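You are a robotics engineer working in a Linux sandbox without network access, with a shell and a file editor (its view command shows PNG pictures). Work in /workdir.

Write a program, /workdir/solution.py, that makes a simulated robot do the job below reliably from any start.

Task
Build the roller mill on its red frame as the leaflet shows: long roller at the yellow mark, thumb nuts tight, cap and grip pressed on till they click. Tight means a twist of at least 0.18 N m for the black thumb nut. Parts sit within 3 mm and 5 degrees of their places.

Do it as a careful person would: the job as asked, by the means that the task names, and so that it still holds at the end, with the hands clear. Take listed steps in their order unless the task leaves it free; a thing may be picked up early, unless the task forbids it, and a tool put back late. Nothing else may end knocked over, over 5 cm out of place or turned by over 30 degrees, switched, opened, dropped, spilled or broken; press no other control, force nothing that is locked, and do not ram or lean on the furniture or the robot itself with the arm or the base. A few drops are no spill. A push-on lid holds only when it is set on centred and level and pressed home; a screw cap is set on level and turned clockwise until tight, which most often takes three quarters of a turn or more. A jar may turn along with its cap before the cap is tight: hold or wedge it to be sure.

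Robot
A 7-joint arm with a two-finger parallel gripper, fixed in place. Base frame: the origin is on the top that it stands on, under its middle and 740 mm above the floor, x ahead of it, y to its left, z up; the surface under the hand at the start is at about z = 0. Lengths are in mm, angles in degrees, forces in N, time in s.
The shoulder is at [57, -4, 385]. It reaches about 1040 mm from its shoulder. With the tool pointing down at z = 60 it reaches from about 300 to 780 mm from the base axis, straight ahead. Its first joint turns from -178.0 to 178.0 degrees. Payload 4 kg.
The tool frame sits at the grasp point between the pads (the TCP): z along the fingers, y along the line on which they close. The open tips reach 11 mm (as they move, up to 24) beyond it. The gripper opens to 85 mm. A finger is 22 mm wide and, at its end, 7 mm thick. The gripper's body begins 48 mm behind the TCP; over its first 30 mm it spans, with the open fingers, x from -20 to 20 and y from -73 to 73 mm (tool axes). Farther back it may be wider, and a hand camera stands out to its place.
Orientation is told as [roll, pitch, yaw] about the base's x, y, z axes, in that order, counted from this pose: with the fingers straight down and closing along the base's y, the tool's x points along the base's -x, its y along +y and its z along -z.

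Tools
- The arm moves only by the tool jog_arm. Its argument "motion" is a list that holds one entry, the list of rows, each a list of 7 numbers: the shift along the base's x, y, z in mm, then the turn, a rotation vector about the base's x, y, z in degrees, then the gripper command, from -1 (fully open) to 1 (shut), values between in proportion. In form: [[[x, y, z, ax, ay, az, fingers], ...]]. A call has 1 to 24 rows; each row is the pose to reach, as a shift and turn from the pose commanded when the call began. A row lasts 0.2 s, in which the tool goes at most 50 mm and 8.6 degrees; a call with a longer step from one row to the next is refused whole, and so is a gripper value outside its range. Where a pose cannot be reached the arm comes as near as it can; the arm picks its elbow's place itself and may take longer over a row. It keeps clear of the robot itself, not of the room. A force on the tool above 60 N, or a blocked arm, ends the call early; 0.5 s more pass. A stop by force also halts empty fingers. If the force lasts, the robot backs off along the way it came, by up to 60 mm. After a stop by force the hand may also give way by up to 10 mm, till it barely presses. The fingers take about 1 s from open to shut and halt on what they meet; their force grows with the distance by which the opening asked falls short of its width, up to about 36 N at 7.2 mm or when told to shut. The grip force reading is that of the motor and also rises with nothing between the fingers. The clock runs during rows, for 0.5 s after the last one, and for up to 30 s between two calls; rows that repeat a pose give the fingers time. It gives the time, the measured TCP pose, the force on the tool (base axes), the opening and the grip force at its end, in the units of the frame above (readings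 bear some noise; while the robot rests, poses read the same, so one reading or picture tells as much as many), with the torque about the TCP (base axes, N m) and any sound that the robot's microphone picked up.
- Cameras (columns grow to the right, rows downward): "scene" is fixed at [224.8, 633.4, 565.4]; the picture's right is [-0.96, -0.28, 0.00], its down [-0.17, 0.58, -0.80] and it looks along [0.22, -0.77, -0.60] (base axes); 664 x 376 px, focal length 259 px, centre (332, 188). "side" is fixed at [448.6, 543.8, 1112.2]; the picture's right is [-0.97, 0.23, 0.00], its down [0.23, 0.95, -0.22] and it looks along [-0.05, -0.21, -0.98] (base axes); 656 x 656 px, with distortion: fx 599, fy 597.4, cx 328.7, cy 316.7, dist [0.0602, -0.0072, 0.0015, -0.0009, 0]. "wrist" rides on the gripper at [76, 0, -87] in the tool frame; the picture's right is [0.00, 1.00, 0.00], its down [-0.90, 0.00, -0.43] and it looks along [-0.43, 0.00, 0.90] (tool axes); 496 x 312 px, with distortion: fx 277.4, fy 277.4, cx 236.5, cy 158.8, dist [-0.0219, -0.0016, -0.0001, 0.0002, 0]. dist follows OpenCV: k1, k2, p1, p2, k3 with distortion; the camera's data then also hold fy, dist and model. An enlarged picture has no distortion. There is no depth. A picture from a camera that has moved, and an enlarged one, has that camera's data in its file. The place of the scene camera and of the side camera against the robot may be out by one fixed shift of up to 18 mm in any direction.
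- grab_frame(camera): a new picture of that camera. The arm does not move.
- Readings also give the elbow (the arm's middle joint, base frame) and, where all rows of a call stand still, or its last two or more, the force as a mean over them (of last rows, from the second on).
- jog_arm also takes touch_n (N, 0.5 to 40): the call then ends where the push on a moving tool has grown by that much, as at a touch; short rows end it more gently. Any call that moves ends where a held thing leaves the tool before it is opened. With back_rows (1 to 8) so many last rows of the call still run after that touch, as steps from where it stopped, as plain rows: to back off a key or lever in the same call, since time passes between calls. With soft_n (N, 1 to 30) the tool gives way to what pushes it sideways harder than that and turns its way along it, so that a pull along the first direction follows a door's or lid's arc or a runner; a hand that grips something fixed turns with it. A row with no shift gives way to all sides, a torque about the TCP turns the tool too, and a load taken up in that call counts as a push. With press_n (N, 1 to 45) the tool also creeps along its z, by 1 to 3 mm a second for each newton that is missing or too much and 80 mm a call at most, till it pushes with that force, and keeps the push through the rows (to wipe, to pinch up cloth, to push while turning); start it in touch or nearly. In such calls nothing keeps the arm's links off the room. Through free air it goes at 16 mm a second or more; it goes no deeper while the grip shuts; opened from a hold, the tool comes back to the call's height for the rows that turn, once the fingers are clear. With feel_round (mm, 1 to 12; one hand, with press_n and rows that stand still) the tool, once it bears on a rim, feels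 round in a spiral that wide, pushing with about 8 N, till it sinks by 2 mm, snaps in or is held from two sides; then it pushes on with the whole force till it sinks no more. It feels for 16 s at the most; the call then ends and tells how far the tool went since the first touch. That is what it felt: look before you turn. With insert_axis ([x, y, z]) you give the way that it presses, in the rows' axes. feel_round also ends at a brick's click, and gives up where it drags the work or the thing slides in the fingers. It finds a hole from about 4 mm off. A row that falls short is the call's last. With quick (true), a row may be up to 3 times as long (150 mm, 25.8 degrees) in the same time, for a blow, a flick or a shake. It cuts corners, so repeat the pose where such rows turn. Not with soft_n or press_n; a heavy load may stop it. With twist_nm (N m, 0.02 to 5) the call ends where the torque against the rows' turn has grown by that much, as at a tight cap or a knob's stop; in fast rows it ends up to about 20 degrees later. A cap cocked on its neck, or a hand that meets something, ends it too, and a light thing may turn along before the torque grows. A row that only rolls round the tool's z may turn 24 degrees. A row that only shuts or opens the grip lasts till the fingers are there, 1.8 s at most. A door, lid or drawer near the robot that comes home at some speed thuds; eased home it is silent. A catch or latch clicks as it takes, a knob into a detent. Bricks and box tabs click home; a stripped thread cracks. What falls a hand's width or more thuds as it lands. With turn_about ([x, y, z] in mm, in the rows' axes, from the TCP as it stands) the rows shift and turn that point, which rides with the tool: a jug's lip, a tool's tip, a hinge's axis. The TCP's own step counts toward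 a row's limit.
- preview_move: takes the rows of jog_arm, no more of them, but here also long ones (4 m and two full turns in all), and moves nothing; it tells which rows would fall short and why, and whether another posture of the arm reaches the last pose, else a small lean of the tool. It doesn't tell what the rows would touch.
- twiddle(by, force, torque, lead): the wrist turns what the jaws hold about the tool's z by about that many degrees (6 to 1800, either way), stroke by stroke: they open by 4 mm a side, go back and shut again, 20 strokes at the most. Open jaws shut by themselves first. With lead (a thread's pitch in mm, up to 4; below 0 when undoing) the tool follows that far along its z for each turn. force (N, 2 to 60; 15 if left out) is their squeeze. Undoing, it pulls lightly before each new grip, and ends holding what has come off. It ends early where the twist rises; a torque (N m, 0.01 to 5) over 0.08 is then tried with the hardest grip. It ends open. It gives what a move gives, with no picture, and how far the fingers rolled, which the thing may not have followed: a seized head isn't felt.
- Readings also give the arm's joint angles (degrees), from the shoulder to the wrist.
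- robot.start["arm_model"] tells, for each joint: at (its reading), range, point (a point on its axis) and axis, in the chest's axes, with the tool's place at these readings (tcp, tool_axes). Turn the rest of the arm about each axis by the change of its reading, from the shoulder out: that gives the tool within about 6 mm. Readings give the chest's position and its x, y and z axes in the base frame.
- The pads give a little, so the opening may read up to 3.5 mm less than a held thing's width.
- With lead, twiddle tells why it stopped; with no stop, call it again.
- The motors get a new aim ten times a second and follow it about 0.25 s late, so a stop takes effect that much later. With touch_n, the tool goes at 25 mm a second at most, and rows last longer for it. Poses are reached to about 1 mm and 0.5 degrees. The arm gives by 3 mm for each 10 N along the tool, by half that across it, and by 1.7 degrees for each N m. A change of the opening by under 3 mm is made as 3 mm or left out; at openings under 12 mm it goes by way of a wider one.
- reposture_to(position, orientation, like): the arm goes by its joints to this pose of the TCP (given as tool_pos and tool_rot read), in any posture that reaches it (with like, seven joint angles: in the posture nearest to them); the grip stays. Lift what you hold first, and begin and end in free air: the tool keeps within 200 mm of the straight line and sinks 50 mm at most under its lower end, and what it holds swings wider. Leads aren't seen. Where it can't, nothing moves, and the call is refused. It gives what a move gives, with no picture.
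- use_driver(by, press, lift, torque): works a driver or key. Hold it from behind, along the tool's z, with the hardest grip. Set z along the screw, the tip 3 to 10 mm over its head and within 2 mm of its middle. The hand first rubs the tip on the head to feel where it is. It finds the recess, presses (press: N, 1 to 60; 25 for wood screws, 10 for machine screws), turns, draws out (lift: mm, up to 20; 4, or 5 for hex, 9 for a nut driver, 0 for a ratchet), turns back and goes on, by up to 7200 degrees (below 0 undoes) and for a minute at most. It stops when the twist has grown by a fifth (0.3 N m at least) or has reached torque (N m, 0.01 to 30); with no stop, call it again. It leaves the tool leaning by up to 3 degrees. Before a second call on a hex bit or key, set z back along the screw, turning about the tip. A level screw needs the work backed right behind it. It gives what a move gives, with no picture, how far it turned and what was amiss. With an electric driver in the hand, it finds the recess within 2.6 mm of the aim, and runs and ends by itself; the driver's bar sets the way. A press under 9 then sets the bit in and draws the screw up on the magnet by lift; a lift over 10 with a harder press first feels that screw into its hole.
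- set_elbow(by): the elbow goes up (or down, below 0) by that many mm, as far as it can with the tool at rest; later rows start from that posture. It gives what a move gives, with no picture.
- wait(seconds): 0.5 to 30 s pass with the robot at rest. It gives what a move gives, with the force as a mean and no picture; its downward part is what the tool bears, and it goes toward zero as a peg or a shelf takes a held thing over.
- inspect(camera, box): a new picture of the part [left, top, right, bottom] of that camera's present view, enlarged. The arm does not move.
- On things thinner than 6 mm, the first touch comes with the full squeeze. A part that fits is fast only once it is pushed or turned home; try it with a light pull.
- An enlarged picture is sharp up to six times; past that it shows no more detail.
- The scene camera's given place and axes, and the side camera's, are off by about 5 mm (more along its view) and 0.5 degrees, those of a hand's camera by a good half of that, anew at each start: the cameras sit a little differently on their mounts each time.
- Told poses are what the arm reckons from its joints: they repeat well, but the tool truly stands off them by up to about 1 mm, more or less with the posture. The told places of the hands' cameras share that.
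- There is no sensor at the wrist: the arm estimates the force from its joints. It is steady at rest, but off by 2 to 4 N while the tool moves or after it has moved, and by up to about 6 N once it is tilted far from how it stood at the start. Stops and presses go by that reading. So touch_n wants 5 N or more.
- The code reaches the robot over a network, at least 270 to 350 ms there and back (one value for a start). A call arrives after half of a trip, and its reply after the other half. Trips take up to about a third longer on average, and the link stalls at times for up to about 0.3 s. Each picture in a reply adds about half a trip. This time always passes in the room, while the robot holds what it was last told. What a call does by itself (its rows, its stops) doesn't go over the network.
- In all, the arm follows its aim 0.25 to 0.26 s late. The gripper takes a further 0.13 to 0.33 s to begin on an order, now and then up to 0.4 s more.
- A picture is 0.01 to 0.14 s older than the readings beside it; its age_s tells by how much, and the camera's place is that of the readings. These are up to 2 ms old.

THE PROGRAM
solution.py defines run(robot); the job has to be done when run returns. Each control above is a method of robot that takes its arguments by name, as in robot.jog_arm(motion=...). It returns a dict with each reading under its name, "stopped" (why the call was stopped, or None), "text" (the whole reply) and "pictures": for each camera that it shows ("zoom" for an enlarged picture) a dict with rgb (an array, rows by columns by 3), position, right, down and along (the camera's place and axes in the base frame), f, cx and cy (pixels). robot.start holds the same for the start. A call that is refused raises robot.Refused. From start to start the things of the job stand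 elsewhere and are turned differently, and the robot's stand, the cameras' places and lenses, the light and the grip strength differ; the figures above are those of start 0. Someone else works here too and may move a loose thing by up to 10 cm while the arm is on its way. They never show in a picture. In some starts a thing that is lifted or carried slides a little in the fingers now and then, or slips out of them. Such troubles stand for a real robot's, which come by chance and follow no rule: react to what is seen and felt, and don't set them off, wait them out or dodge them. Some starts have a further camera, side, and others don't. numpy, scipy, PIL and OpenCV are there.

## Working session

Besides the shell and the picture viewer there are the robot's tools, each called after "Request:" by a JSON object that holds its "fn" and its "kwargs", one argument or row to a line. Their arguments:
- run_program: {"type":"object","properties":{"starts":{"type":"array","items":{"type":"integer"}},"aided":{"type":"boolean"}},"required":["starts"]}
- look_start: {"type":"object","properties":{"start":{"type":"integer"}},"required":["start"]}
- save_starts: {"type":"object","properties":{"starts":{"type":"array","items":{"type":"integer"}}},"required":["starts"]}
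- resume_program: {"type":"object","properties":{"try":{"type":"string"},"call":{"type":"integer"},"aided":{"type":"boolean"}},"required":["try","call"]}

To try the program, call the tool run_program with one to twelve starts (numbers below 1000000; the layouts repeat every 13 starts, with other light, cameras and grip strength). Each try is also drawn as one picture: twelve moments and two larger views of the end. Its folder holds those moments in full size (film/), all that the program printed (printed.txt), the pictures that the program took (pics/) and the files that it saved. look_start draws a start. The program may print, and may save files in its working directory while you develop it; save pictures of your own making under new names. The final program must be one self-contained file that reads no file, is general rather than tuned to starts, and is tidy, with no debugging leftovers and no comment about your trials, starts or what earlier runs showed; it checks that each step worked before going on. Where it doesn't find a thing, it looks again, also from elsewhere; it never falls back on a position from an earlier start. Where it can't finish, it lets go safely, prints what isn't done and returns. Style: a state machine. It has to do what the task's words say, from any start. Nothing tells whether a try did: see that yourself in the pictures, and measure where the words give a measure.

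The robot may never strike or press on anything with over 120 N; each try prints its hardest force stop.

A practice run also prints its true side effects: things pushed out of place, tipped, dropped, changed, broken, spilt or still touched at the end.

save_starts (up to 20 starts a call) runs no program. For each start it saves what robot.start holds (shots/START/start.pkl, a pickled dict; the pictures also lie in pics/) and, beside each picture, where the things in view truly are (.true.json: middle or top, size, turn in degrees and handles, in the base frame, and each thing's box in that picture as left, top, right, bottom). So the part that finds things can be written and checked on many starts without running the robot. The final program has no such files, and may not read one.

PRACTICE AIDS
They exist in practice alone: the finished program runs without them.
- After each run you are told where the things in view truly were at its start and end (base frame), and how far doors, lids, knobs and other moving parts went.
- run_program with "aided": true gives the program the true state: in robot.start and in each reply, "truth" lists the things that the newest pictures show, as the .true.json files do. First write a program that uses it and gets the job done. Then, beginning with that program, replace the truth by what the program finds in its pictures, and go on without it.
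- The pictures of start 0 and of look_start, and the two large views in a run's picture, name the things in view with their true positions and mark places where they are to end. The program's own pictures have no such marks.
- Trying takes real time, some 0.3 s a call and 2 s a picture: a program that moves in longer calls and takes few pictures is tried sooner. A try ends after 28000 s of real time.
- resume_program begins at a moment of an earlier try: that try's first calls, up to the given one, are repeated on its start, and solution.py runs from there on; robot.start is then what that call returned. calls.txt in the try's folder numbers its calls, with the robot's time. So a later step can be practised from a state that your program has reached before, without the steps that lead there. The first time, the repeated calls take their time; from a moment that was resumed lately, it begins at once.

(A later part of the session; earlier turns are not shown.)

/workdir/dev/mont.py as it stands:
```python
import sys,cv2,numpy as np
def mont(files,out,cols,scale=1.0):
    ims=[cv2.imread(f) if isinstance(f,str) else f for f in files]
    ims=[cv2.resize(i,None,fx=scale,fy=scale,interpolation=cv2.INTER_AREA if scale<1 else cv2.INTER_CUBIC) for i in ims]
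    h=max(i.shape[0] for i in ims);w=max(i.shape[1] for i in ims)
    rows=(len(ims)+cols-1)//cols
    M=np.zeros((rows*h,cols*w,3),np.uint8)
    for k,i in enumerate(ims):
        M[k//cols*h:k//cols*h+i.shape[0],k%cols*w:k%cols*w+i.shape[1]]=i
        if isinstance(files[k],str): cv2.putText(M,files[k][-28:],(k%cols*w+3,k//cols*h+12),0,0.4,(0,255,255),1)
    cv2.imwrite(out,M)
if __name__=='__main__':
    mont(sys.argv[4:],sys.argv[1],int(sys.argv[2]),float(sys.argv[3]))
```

Request:
{"fn": "run_program", "kwargs": {
  "starts": [0],
  "aided": true
}}

```text
start 0: the program ran to its end; ended at 5 s after 7 calls; force stops 0; side effects: none; picture: runs/003_start0/film.png
truly, at the start (base frame, mm): bronze bush middle [414.0, 332.0, 9.0], turned 148.0 degrees; bronze bush middle [415.0, 63.0, 9.0], turned -7.0 degrees; long drive roller middle [679.0, 78.0, 69.0], turned 147.0 degrees; roller washer middle [647.0, 317.0, 39.0], turned -177.0 degrees; spacer tube middle [702.0, 319.0, 65.0], turned -177.0 degrees; cheek panel middle [707.0, 205.0, 65.0], turned -177.0 degrees; roller gear middle [-14.0, 263.0, 10.0], turned -135.0 degrees; bronze bush middle [472.0, 323.0, 9.0], turned -22.0 degrees; bronze bush middle [269.0, 394.0, 9.0], turned 139.0 degrees; short idler roller middle [579.0, 137.0, 60.0], turned 40.0 degrees; roller washer middle [649.0, 262.0, 39.0], turned -177.0 degrees; spacer tube middle [704.0, 265.0, 65.0], turned -177.0 degrees; cheek panel middle [657.0, 202.0, 65.0], turned -177.0 degrees; roller gear middle [150.0, 95.0, 10.0], turned 156.0 degrees; bearing plate middle [300.0, 48.0, 6.0], turned 174.0 degrees; crank arm middle [-126.0, 186.0, 18.0], turned -152.0 degrees
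truly, at the end (base frame, mm): bronze bush middle [414.0, 332.0, 9.0], turned 148.0 degrees; bronze bush middle [415.0, 63.0, 9.0], turned -7.0 degrees; long drive roller middle [679.0, 78.0, 69.0], turned 147.0 degrees; roller washer middle [647.0, 317.0, 39.0], turned -177.0 degrees; spacer tube middle [702.0, 319.0, 65.0], turned -177.0 degrees; cheek panel middle [707.0, 205.0, 65.0], turned -177.0 degrees; roller gear middle [-14.0, 263.0, 10.0], turned -135.0 degrees; bronze bush middle [472.0, 323.0, 9.0], turned -22.0 degrees; bronze bush middle [269.0, 394.0, 9.0], turned 139.0 degrees; short idler roller middle [579.0, 137.0, 60.0], turned 40.0 degrees; roller washer middle [649.0, 262.0, 39.0], turned -177.0 degrees; spacer tube middle [704.0, 265.0, 65.0], turned -177.0 degrees; cheek panel middle [657.0, 202.0, 65.0], turned -177.0 degrees; roller gear middle [150.0, 95.0, 10.0], turned 156.0 degrees; bearing plate middle [300.0, 48.0, 6.0], turned 174.0 degrees; crank arm middle [-126.0, 186.0, 18.0], turned -152.0 degrees
: 'spacer tube', 'centre': [704.0, 265.0, 65.0], 'size': [16.0, 15.0, 74.0], 'yaw': -177.0, 'tilt': 0, 'foot_top_z': [28.0, 102.0]}, {'name': 'cheek panel', 'centre': [657.0, 202.0, 65.0], 'size': [5.0, 50.0, 73.0], 'yaw': -177.0, 'tilt': 0, 'foot_top_z': [28.0, 101.0]}, {'name': 'roller gear', 'centre': [150.0, 95.0, 10.0], 'size': [39.0, 39.0, 20.0], 'yaw': 156.0, 'tilt': 0, 'foot_top_z': [0.0, 20.0]}, {'name': 'bearing plate', 'centre': [300.0, 48.0, 6.0], 'size': [166.0, 56.0, 12.0], 'yaw': 174.0, 'tilt': 0, 'foot_top_z': [0.0, 12.0]}, {'name': 'crank arm', 'centre': [-126.0, 186.0, 18.0], 'size': [85.0, 21.0, 36.0], 'yaw': -152.0, 'tilt': 0, 'foot_top_z': [0.0, 36.0]}]
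2.45 times; it has an f, cx and cy of its own
{'position': array([ 448.6,  543.8, 1112.2]), 'right': array([-0.9724,  0.2335,  0.    ]), 'down': array([ 0.2278,  0.9486, -0.2198]), 'along': array([-0.0513, -0.2137, -0.9755]), 'f': 1466.2, 'cx': 457.5, 'cy': 820.1, 'age_s': 0.088, 'rgb': (656, 656, 3)}
{'position': array([224.8, 633.4, 565.4]), 'right': array([-0.96  , -0.2801,  0.    ]), 'down': array([-0.1678,  0.5752, -0.8006]), 'along': array([ 0.2242, -0.7686, -0.5992]), 'f': 972.7, 'cx': 207.9, 'cy': 387.3, 'age_s': 0.114, 'rgb': (376, 664, 3)}
{'position': array([ 448.6,  543.8, 1112.2]), 'right': array([-0.9724,  0.2335,  0.    ]), 'down': array([ 0.2278,  0.9486, -0.2198]), 'along': array([-0.0513, -0.2137, -0.9755]), 'f': 2621.4, 'cx': 300.4, 'cy': 663.8, 'age_s': 0.066, 'rgb': (656, 656, 3)}
{'position': array([364. ,  91.3, 490. ]), 'right': array([-0.    ,  1.    , -0.0014]), 'down': array([9.036e-01, 6.000e-04, 4.285e-01]), 'along': array([ 0.4285, -0.0011, -0.9036]), 'f': 401.4, 'cx': 389.1, 'cy': 235.9, 'age_s': 0.031, 'rgb': (312, 496, 3)}
t: 3.4
tool_pos: [441.0, 212.8, 403.2]
tool_rot: [-0.2, 0.1, -0.1]
wrist_force: [-1.1, -0.4, -2.3]
moment: [0.01, -0.26, -0.03]
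finger_gap: 85.1
grip_force: 0.0
joint angles: [-10.2, 31.5, -65.6, 83.5, 28.6, 83.5, 124.4]
elbow: [269.9, -47.1, 747.0]
joints allow a turn about the tool's z of: [330.0, -80.0]
chest position: [-0.1, 0.1, 384.7]
chest axes: [[1.0, 0.0, 0.0], [0.0, 1.0, 0.0], [0.0, 0.0, 1.0]]
dict_keys(['stopped', 'text', 't', 'tool_pos', 'tool_rot', 'wrist_force', 'moment', 'finger_gap', 'grip_force', 'joint angles', 'elbow', "joints allow a turn about the tool's z of", 'chest position', 'chest axes', 'truth', 'pictures']) dict_keys([])
taken
dict_keys(['stopped', 'text', 'taken', 'truth', 'pictures']) dict_keys(['wrist'])
```

View /workdir/view/a.png

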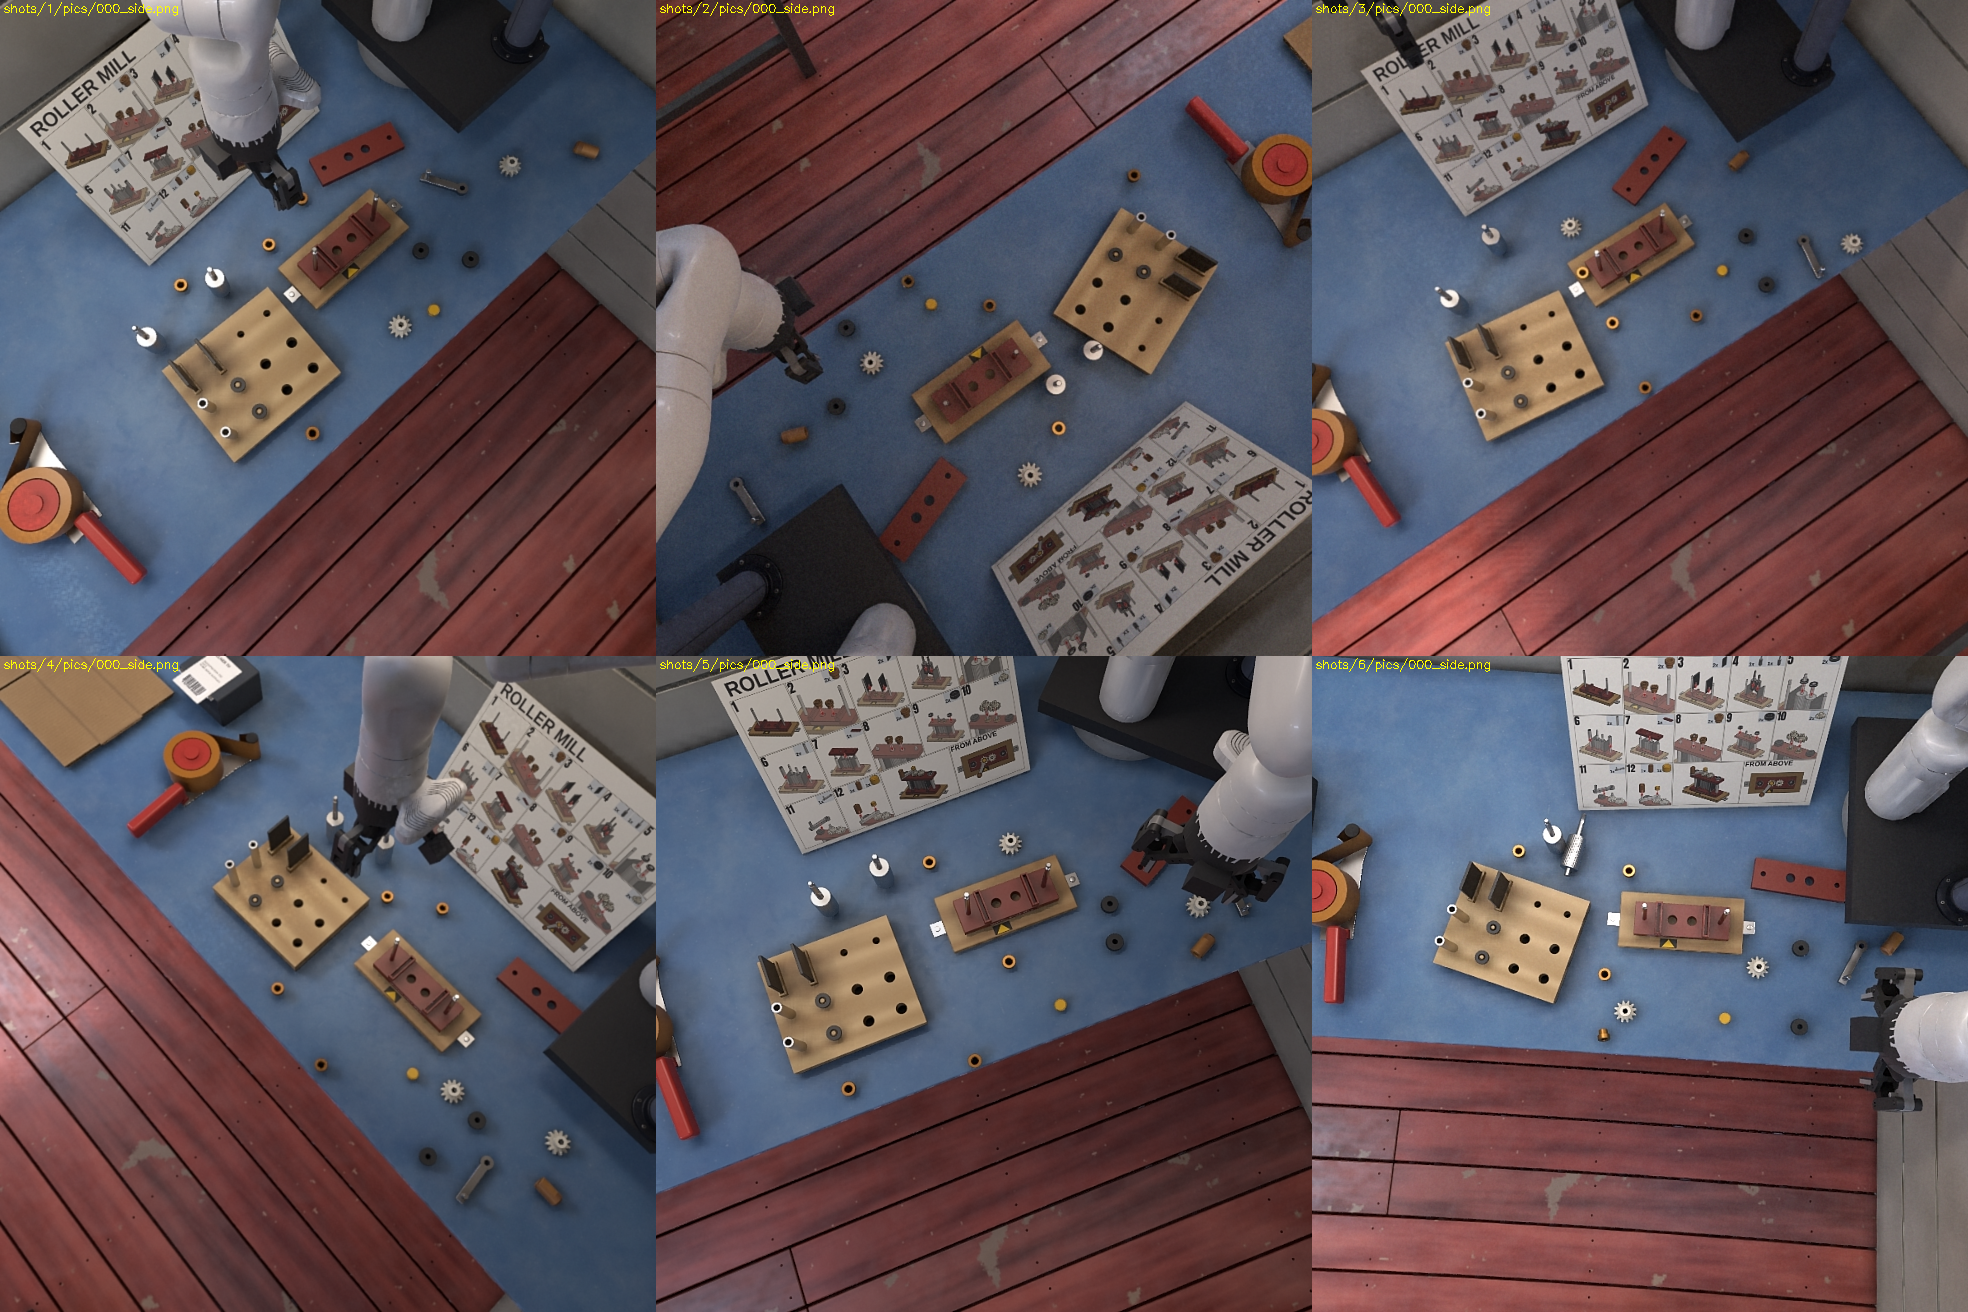

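View /workdir/view/b.png

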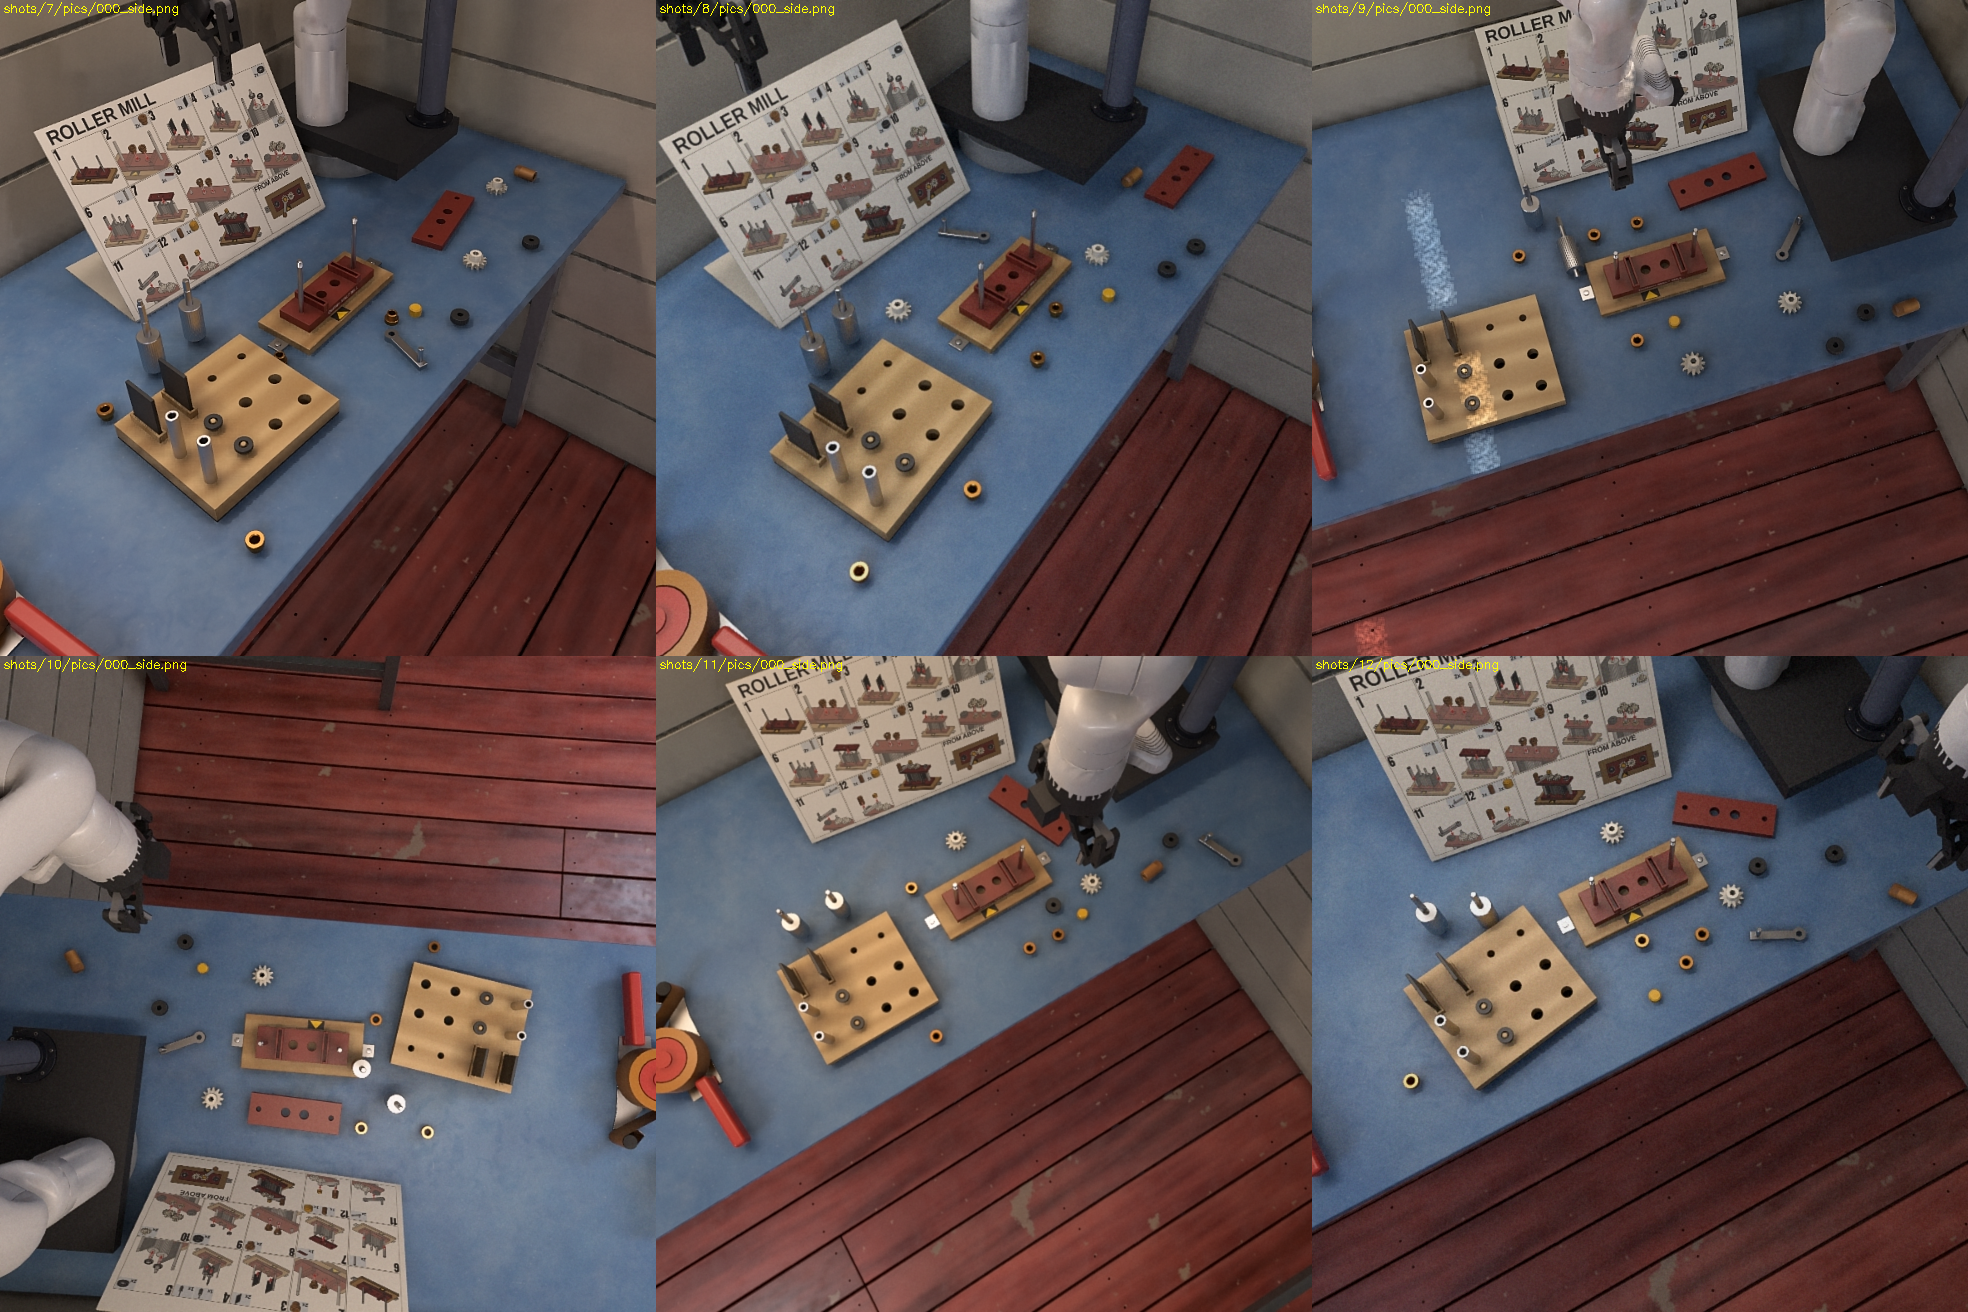

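```bash
cd /workdir; cat > solution.py <<'E'
import numpy as np
def run(robot):
    for b in ([20,30,330,340],[0,100,110,210],[70,85,180,195],[130,60,240,170],[190,35,300,145],[30,180,140,290],[90,150,200,260],[150,130,260,240],[210,110,320,220],[70,230,180,340],[130,200,240,310],[200,160,320,280]):
        r=robot.inspect(camera='side',box=b)
    r=robot.inspect(camera='side',box=[270,200,430,360])
    r=robot.inspect(camera='side',box=[105,330,345,570])
E
```

```text
(no output)
```

Request:
{"fn": "run_program", "kwargs": {
  "starts": [8]
}}

```text
start 8: the program ran to its end; ended at 9 s after 14 calls; force stops 0; side effects: none; picture: runs/004_start8/film.png
truly, at the start (base frame, mm): bronze bush middle [330.0, 303.0, 9.0], turned -8.0 degrees; bronze bush middle [424.0, 333.0, 9.0], turned -113.0 degrees; long drive roller middle [618.0, 95.0, 69.0], turned -173.0 degrees; roller washer middle [669.0, 299.0, 39.0], turned -178.0 degrees; spacer tube middle [724.0, 301.0, 65.0], turned -178.0 degrees; cheek panel middle [728.0, 186.0, 65.0], turned -178.0 degrees; roller gear middle [468.0, 109.0, 10.0], turned 57.0 degrees; bronze bush middle [796.0, 338.0, 9.0], turned 12.0 degrees; bronze bush middle [640.0, 381.0, 9.0], turned 89.0 degrees; short idler roller middle [553.0, 90.0, 60.0], turned 94.0 degrees; roller washer middle [671.0, 244.0, 39.0], turned -178.0 degrees; spacer tube middle [726.0, 246.0, 65.0], turned -178.0 degrees; cheek panel middle [678.0, 185.0, 65.0], turned -178.0 degrees; roller gear middle [187.0, 291.0, 10.0], turned 146.0 degrees; bearing plate middle [-72.0, 307.0, 6.0], turned 1.0 degrees; crank arm middle [278.0, 88.0, 18.0], turned -64.0 degrees
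truly, at the end (base frame, mm): bronze bush middle [330.0, 303.0, 9.0], turned -8.0 degrees; bronze bush middle [424.0, 333.0, 9.0], turned -113.0 degrees; long drive roller middle [618.0, 95.0, 69.0], turned -173.0 degrees; roller washer middle [669.0, 299.0, 39.0], turned -178.0 degrees; spacer tube middle [724.0, 301.0, 65.0], turned -178.0 degrees; cheek panel middle [728.0, 186.0, 65.0], turned -178.0 degrees; roller gear middle [468.0, 109.0, 10.0], turned 57.0 degrees; bronze bush middle [796.0, 338.0, 9.0], turned 12.0 degrees; bronze bush middle [640.0, 381.0, 9.0], turned 89.0 degrees; short idler roller middle [553.0, 90.0, 60.0], turned 94.0 degrees; roller washer middle [671.0, 244.0, 39.0], turned -178.0 degrees; spacer tube middle [726.0, 246.0, 65.0], turned -178.0 degrees; cheek panel middle [678.0, 185.0, 65.0], turned -178.0 degrees; roller gear middle [187.0, 291.0, 10.0], turned 146.0 degrees; bearing plate middle [-72.0, 307.0, 6.0], turned 1.0 degrees; crank arm middle [278.0, 88.0, 18.0], turned -64.0 degrees
```

```bash
cd /workdir; ls runs/004_start8 runs/004_start8/pics; cat runs/004_start8/calls.txt; P=runs/004_start8/pics; ls $P/*zoom.png | sed -n 2,7p | xargs python3 dev/mont.py view/a.png 3 1;  ls $P/*zoom.png | sed -n 8,13p | xargs python3 dev/mont.py view/b.png 3 1
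```

```text
runs/004_start8:
calls.txt
film
film.png
pics
printed.txt
solution.py

runs/004_start8/pics:
000_scene.json
000_scene.png
000_side.json
000_side.png
000_wrist.json
000_wrist.png
001_zoom.json
001_zoom.png
002_zoom.json
002_zoom.png
003_zoom.json
003_zoom.png
004_zoom.json
004_zoom.png
005_zoom.json
005_zoom.png
006_zoom.json
006_zoom.png
007_zoom.json
007_zoom.png
008_zoom.json
008_zoom.png
009_zoom.json
009_zoom.png
011_zoom.json
011_zoom.png
012_zoom.json
012_zoom.png
013_zoom.json
013_zoom.png
014_zoom.json
014_zoom.png
015_zoom.json
015_zoom.png
1 0.2 s inspect
2 0.8 s inspect
3 1.4 s inspect
4 2.1 s inspect
5 2.6 s inspect
6 3.2 s inspect
7 3.8 s inspect
8 4.4 s inspect
9 5.1 s inspect
10 5.6 s inspect
11 6.3 s inspect
12 7.0 s inspect
13 7.6 s inspect
14 8.2 s inspect
```

View /workdir/view/a.png

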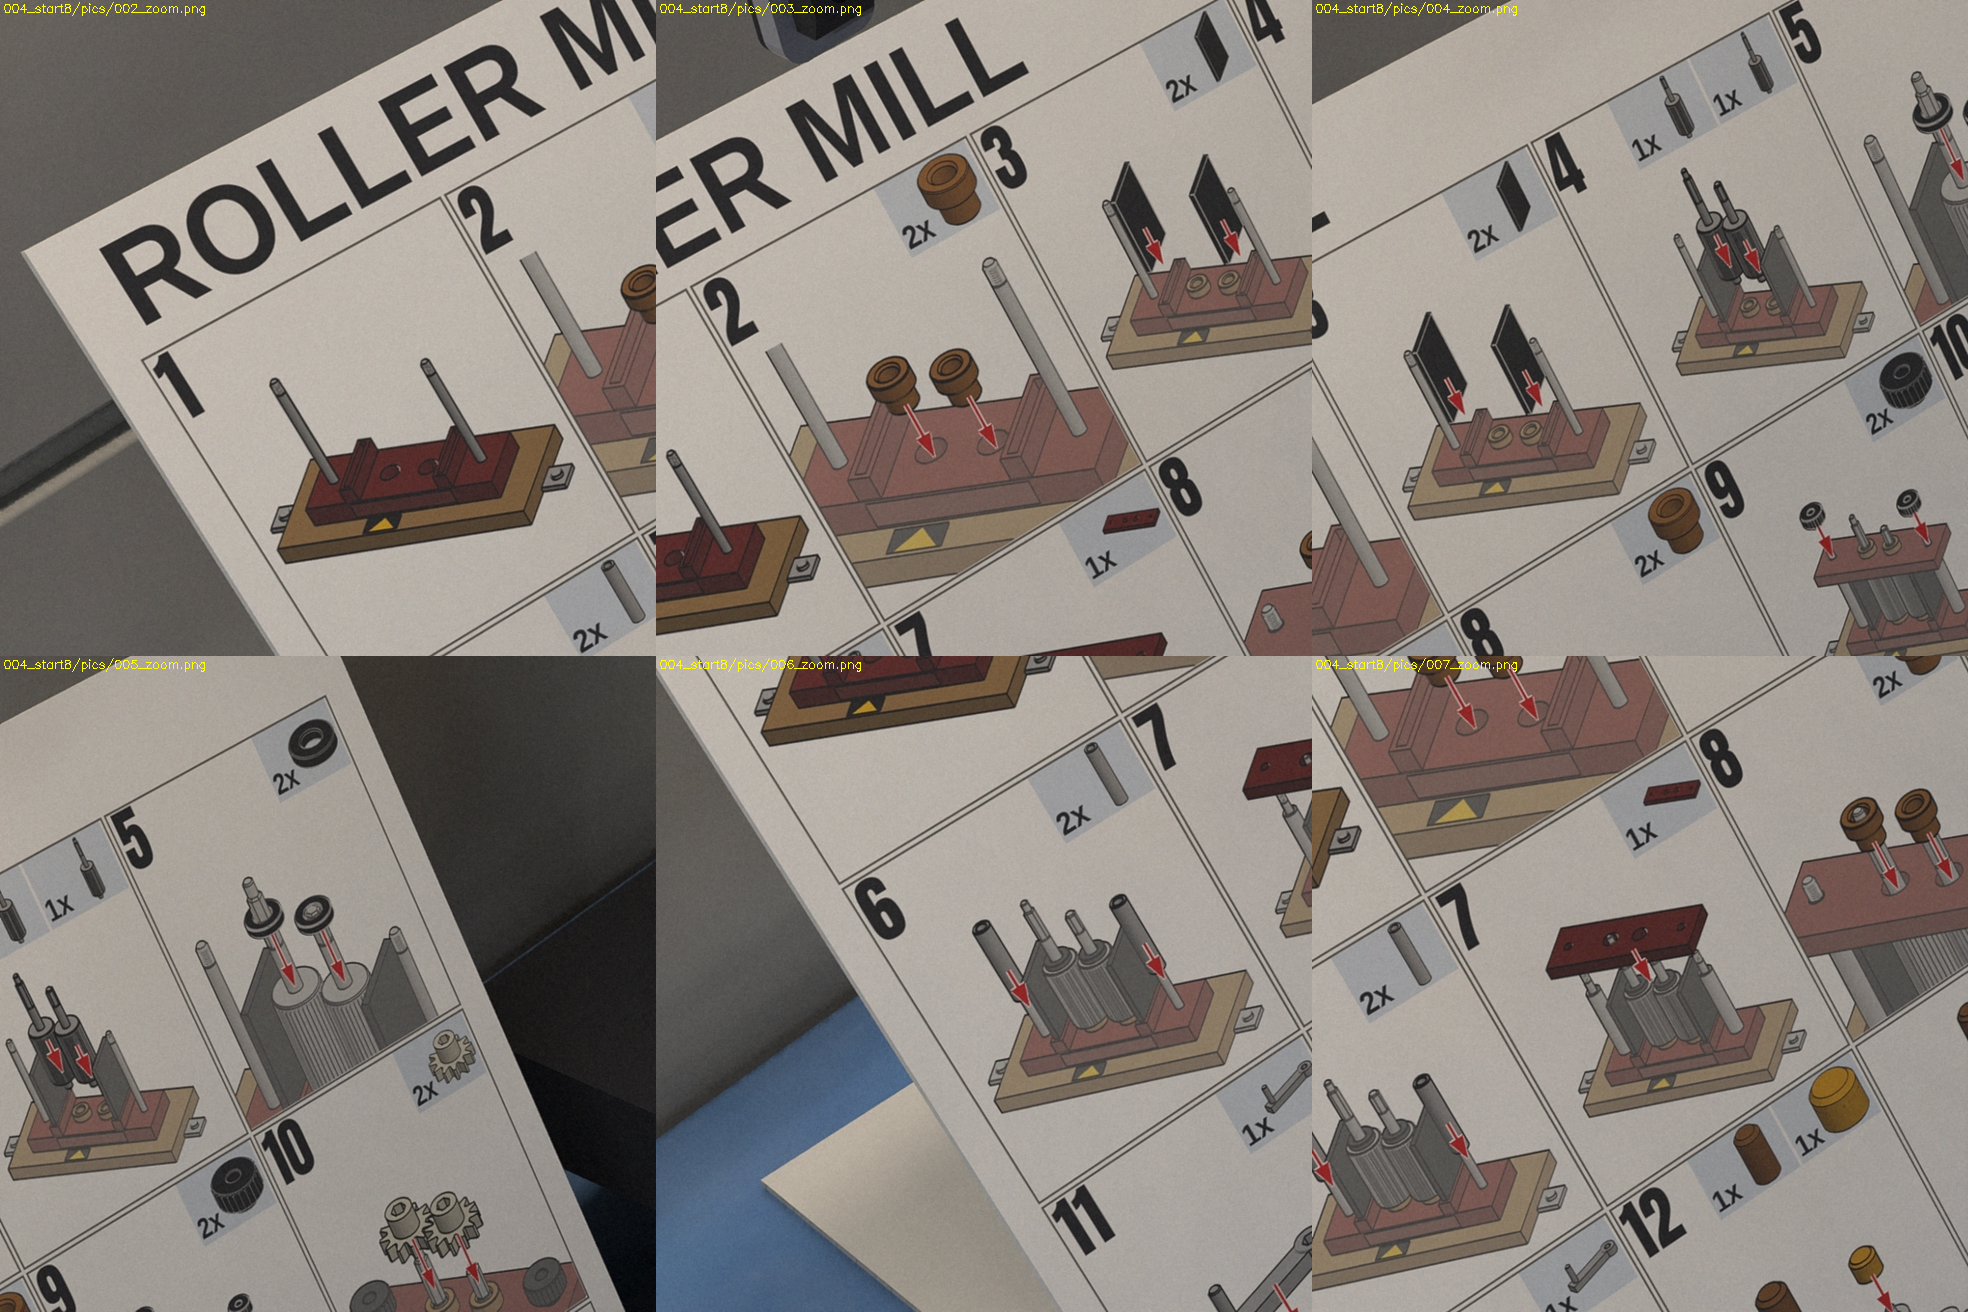

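View /workdir/view/b.png

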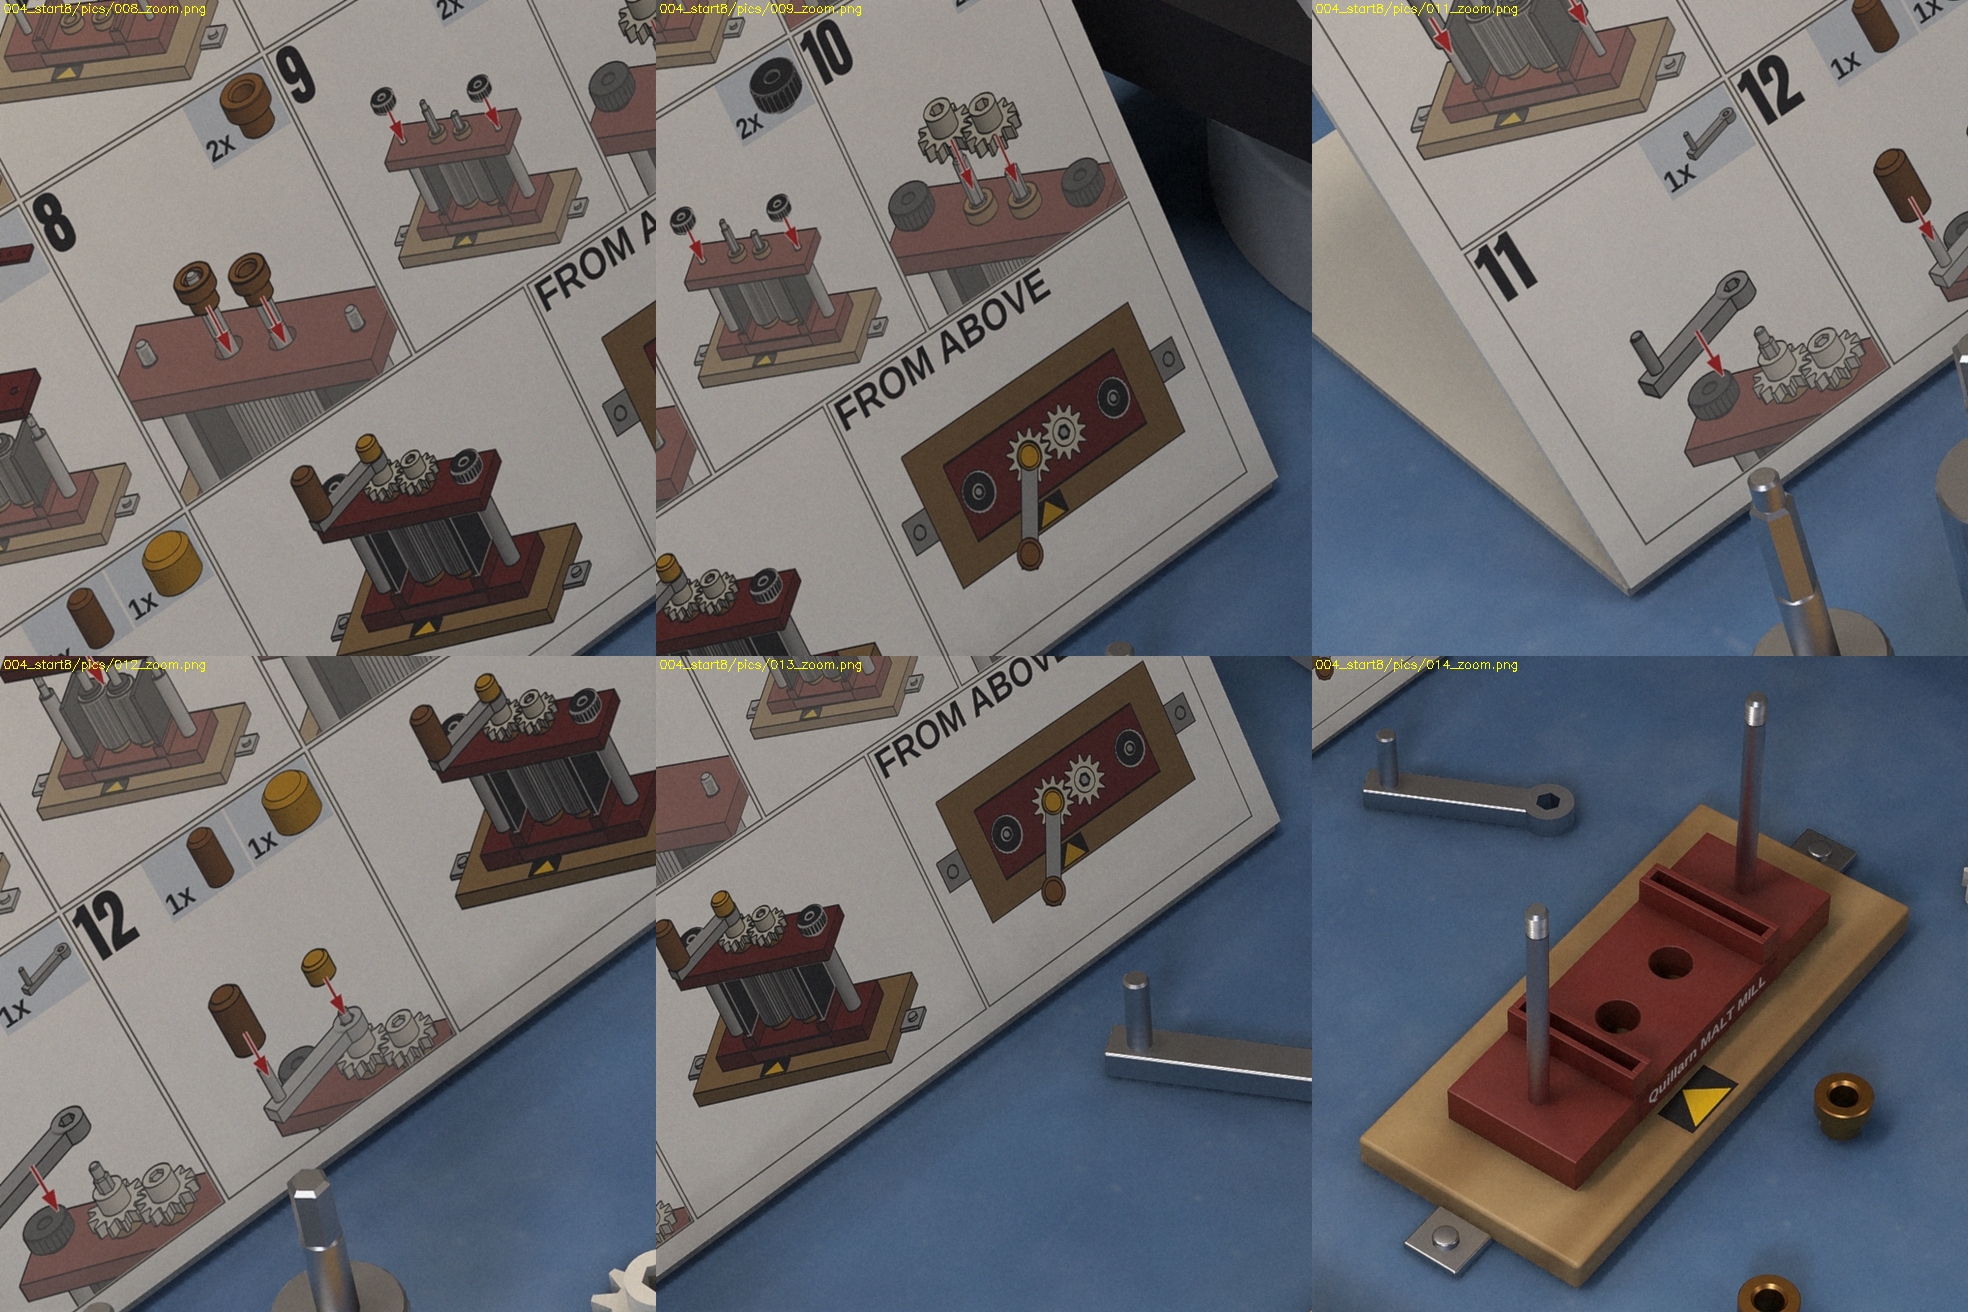

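View /workdir/runs/004_start8/pics/015_zoom.png

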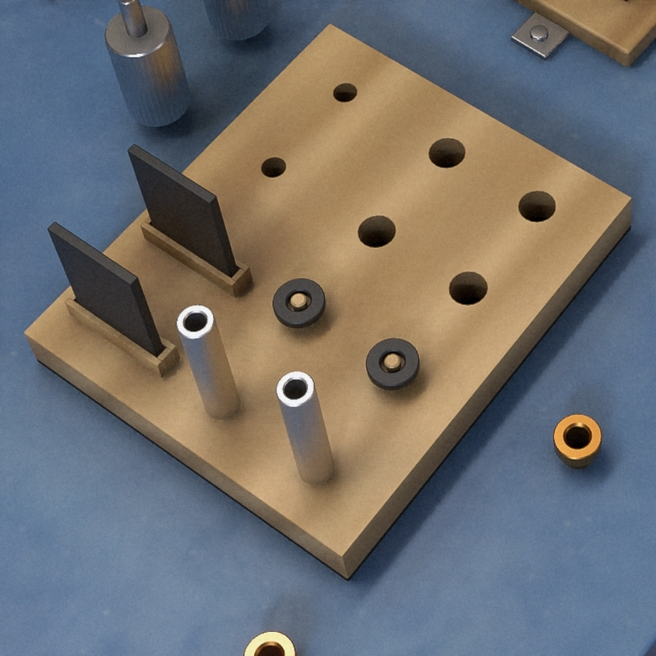

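```bash
cd /workdir; cat > solution.py <<'E'
import numpy as np, time
def proj(c,p):
    d=np.array(p,float)-c['position']; z=d@c['along']
    return c['cx']+c['f']*(d@c['right'])/z, c['cy']+c['f']*(d@c['down'])/z
def run(robot):
    c=robot.start['pictures']['side']
    for p in ([656,167,69],[577,166,60],[365,373,9],[161,403,10],[408,425,18],[90,301,6],[720,259,65],[720,345,50],[774,460,9],[536,294,9]):
        u,v=proj(c,p)
        robot.inspect(camera='side',box=[u-55,v-55,u+55,v+55])
    for u,v in ((415,310),(525,190)):
        robot.inspect(camera='side',box=[u-55,v-55,u+55,v+55])
E
```

```text
(no output)
```

Request:
{"fn": "run_program", "kwargs": {
  "starts": [7]
}}

```text
start 7: the program ran to its end; ended at 7 s after 12 calls; force stops 0; side effects: none; picture: runs/005_start7/film.png
truly, at the start (base frame, mm): bronze bush middle [365.0, 373.0, 9.0], turned 88.0 degrees; bronze bush middle [536.0, 294.0, 9.0], turned 145.0 degrees; long drive roller middle [656.0, 167.0, 69.0], turned 33.0 degrees; roller washer middle [696.0, 374.0, 39.0], turned 176.0 degrees; spacer tube middle [751.0, 370.0, 65.0], turned 176.0 degrees; cheek panel middle [743.0, 255.0, 65.0], turned 176.0 degrees; roller gear middle [161.0, 403.0, 10.0], turned -103.0 degrees; bronze bush middle [751.0, 176.0, 9.0], turned 20.0 degrees; bronze bush middle [774.0, 460.0, 9.0], turned -94.0 degrees; short idler roller middle [577.0, 166.0, 60.0], turned 13.0 degrees; roller washer middle [692.0, 319.0, 39.0], turned 176.0 degrees; spacer tube middle [747.0, 315.0, 65.0], turned 176.0 degrees; cheek panel middle [693.0, 259.0, 65.0], turned 176.0 degrees; roller gear middle [-61.0, 326.0, 10.0], turned -62.0 degrees; bearing plate middle [90.0, 301.0, 6.0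], turned -170.0 degrees; crank arm middle [408.0, 425.0, 18.0], turned 70.0 degrees
truly, at the end (base frame, mm): bronze bush middle [365.0, 373.0, 9.0], turned 88.0 degrees; bronze bush middle [536.0, 294.0, 9.0], turned 145.0 degrees; long drive roller middle [656.0, 167.0, 69.0], turned 33.0 degrees; roller washer middle [696.0, 374.0, 39.0], turned 176.0 degrees; spacer tube middle [751.0, 370.0, 65.0], turned 176.0 degrees; cheek panel middle [743.0, 255.0, 65.0], turned 176.0 degrees; roller gear middle [161.0, 403.0, 10.0], turned -103.0 degrees; bronze bush middle [751.0, 176.0, 9.0], turned 20.0 degrees; bronze bush middle [774.0, 460.0, 9.0], turned -94.0 degrees; short idler roller middle [577.0, 166.0, 60.0], turned 13.0 degrees; roller washer middle [692.0, 319.0, 39.0], turned 176.0 degrees; spacer tube middle [747.0, 315.0, 65.0], turned 176.0 degrees; cheek panel middle [693.0, 259.0, 65.0], turned 176.0 degrees; roller gear middle [-61.0, 326.0, 10.0], turned -62.0 degrees; bearing plate middle [90.0, 301.0, 6.0], turned -170.0 degrees; crank arm middle [408.0, 425.0, 18.0], turned 70.0 degrees
```

```bash
cd /workdir; P=runs/005_start7/pics; ls $P/*zoom.png | sed -n 1,6p | xargs python3 dev/mont.py view/a.png 3 1;  ls $P/*zoom.png | sed -n 7,12p | xargs python3 dev/mont.py view/b.png 3 1
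```

```text
(no output)
```

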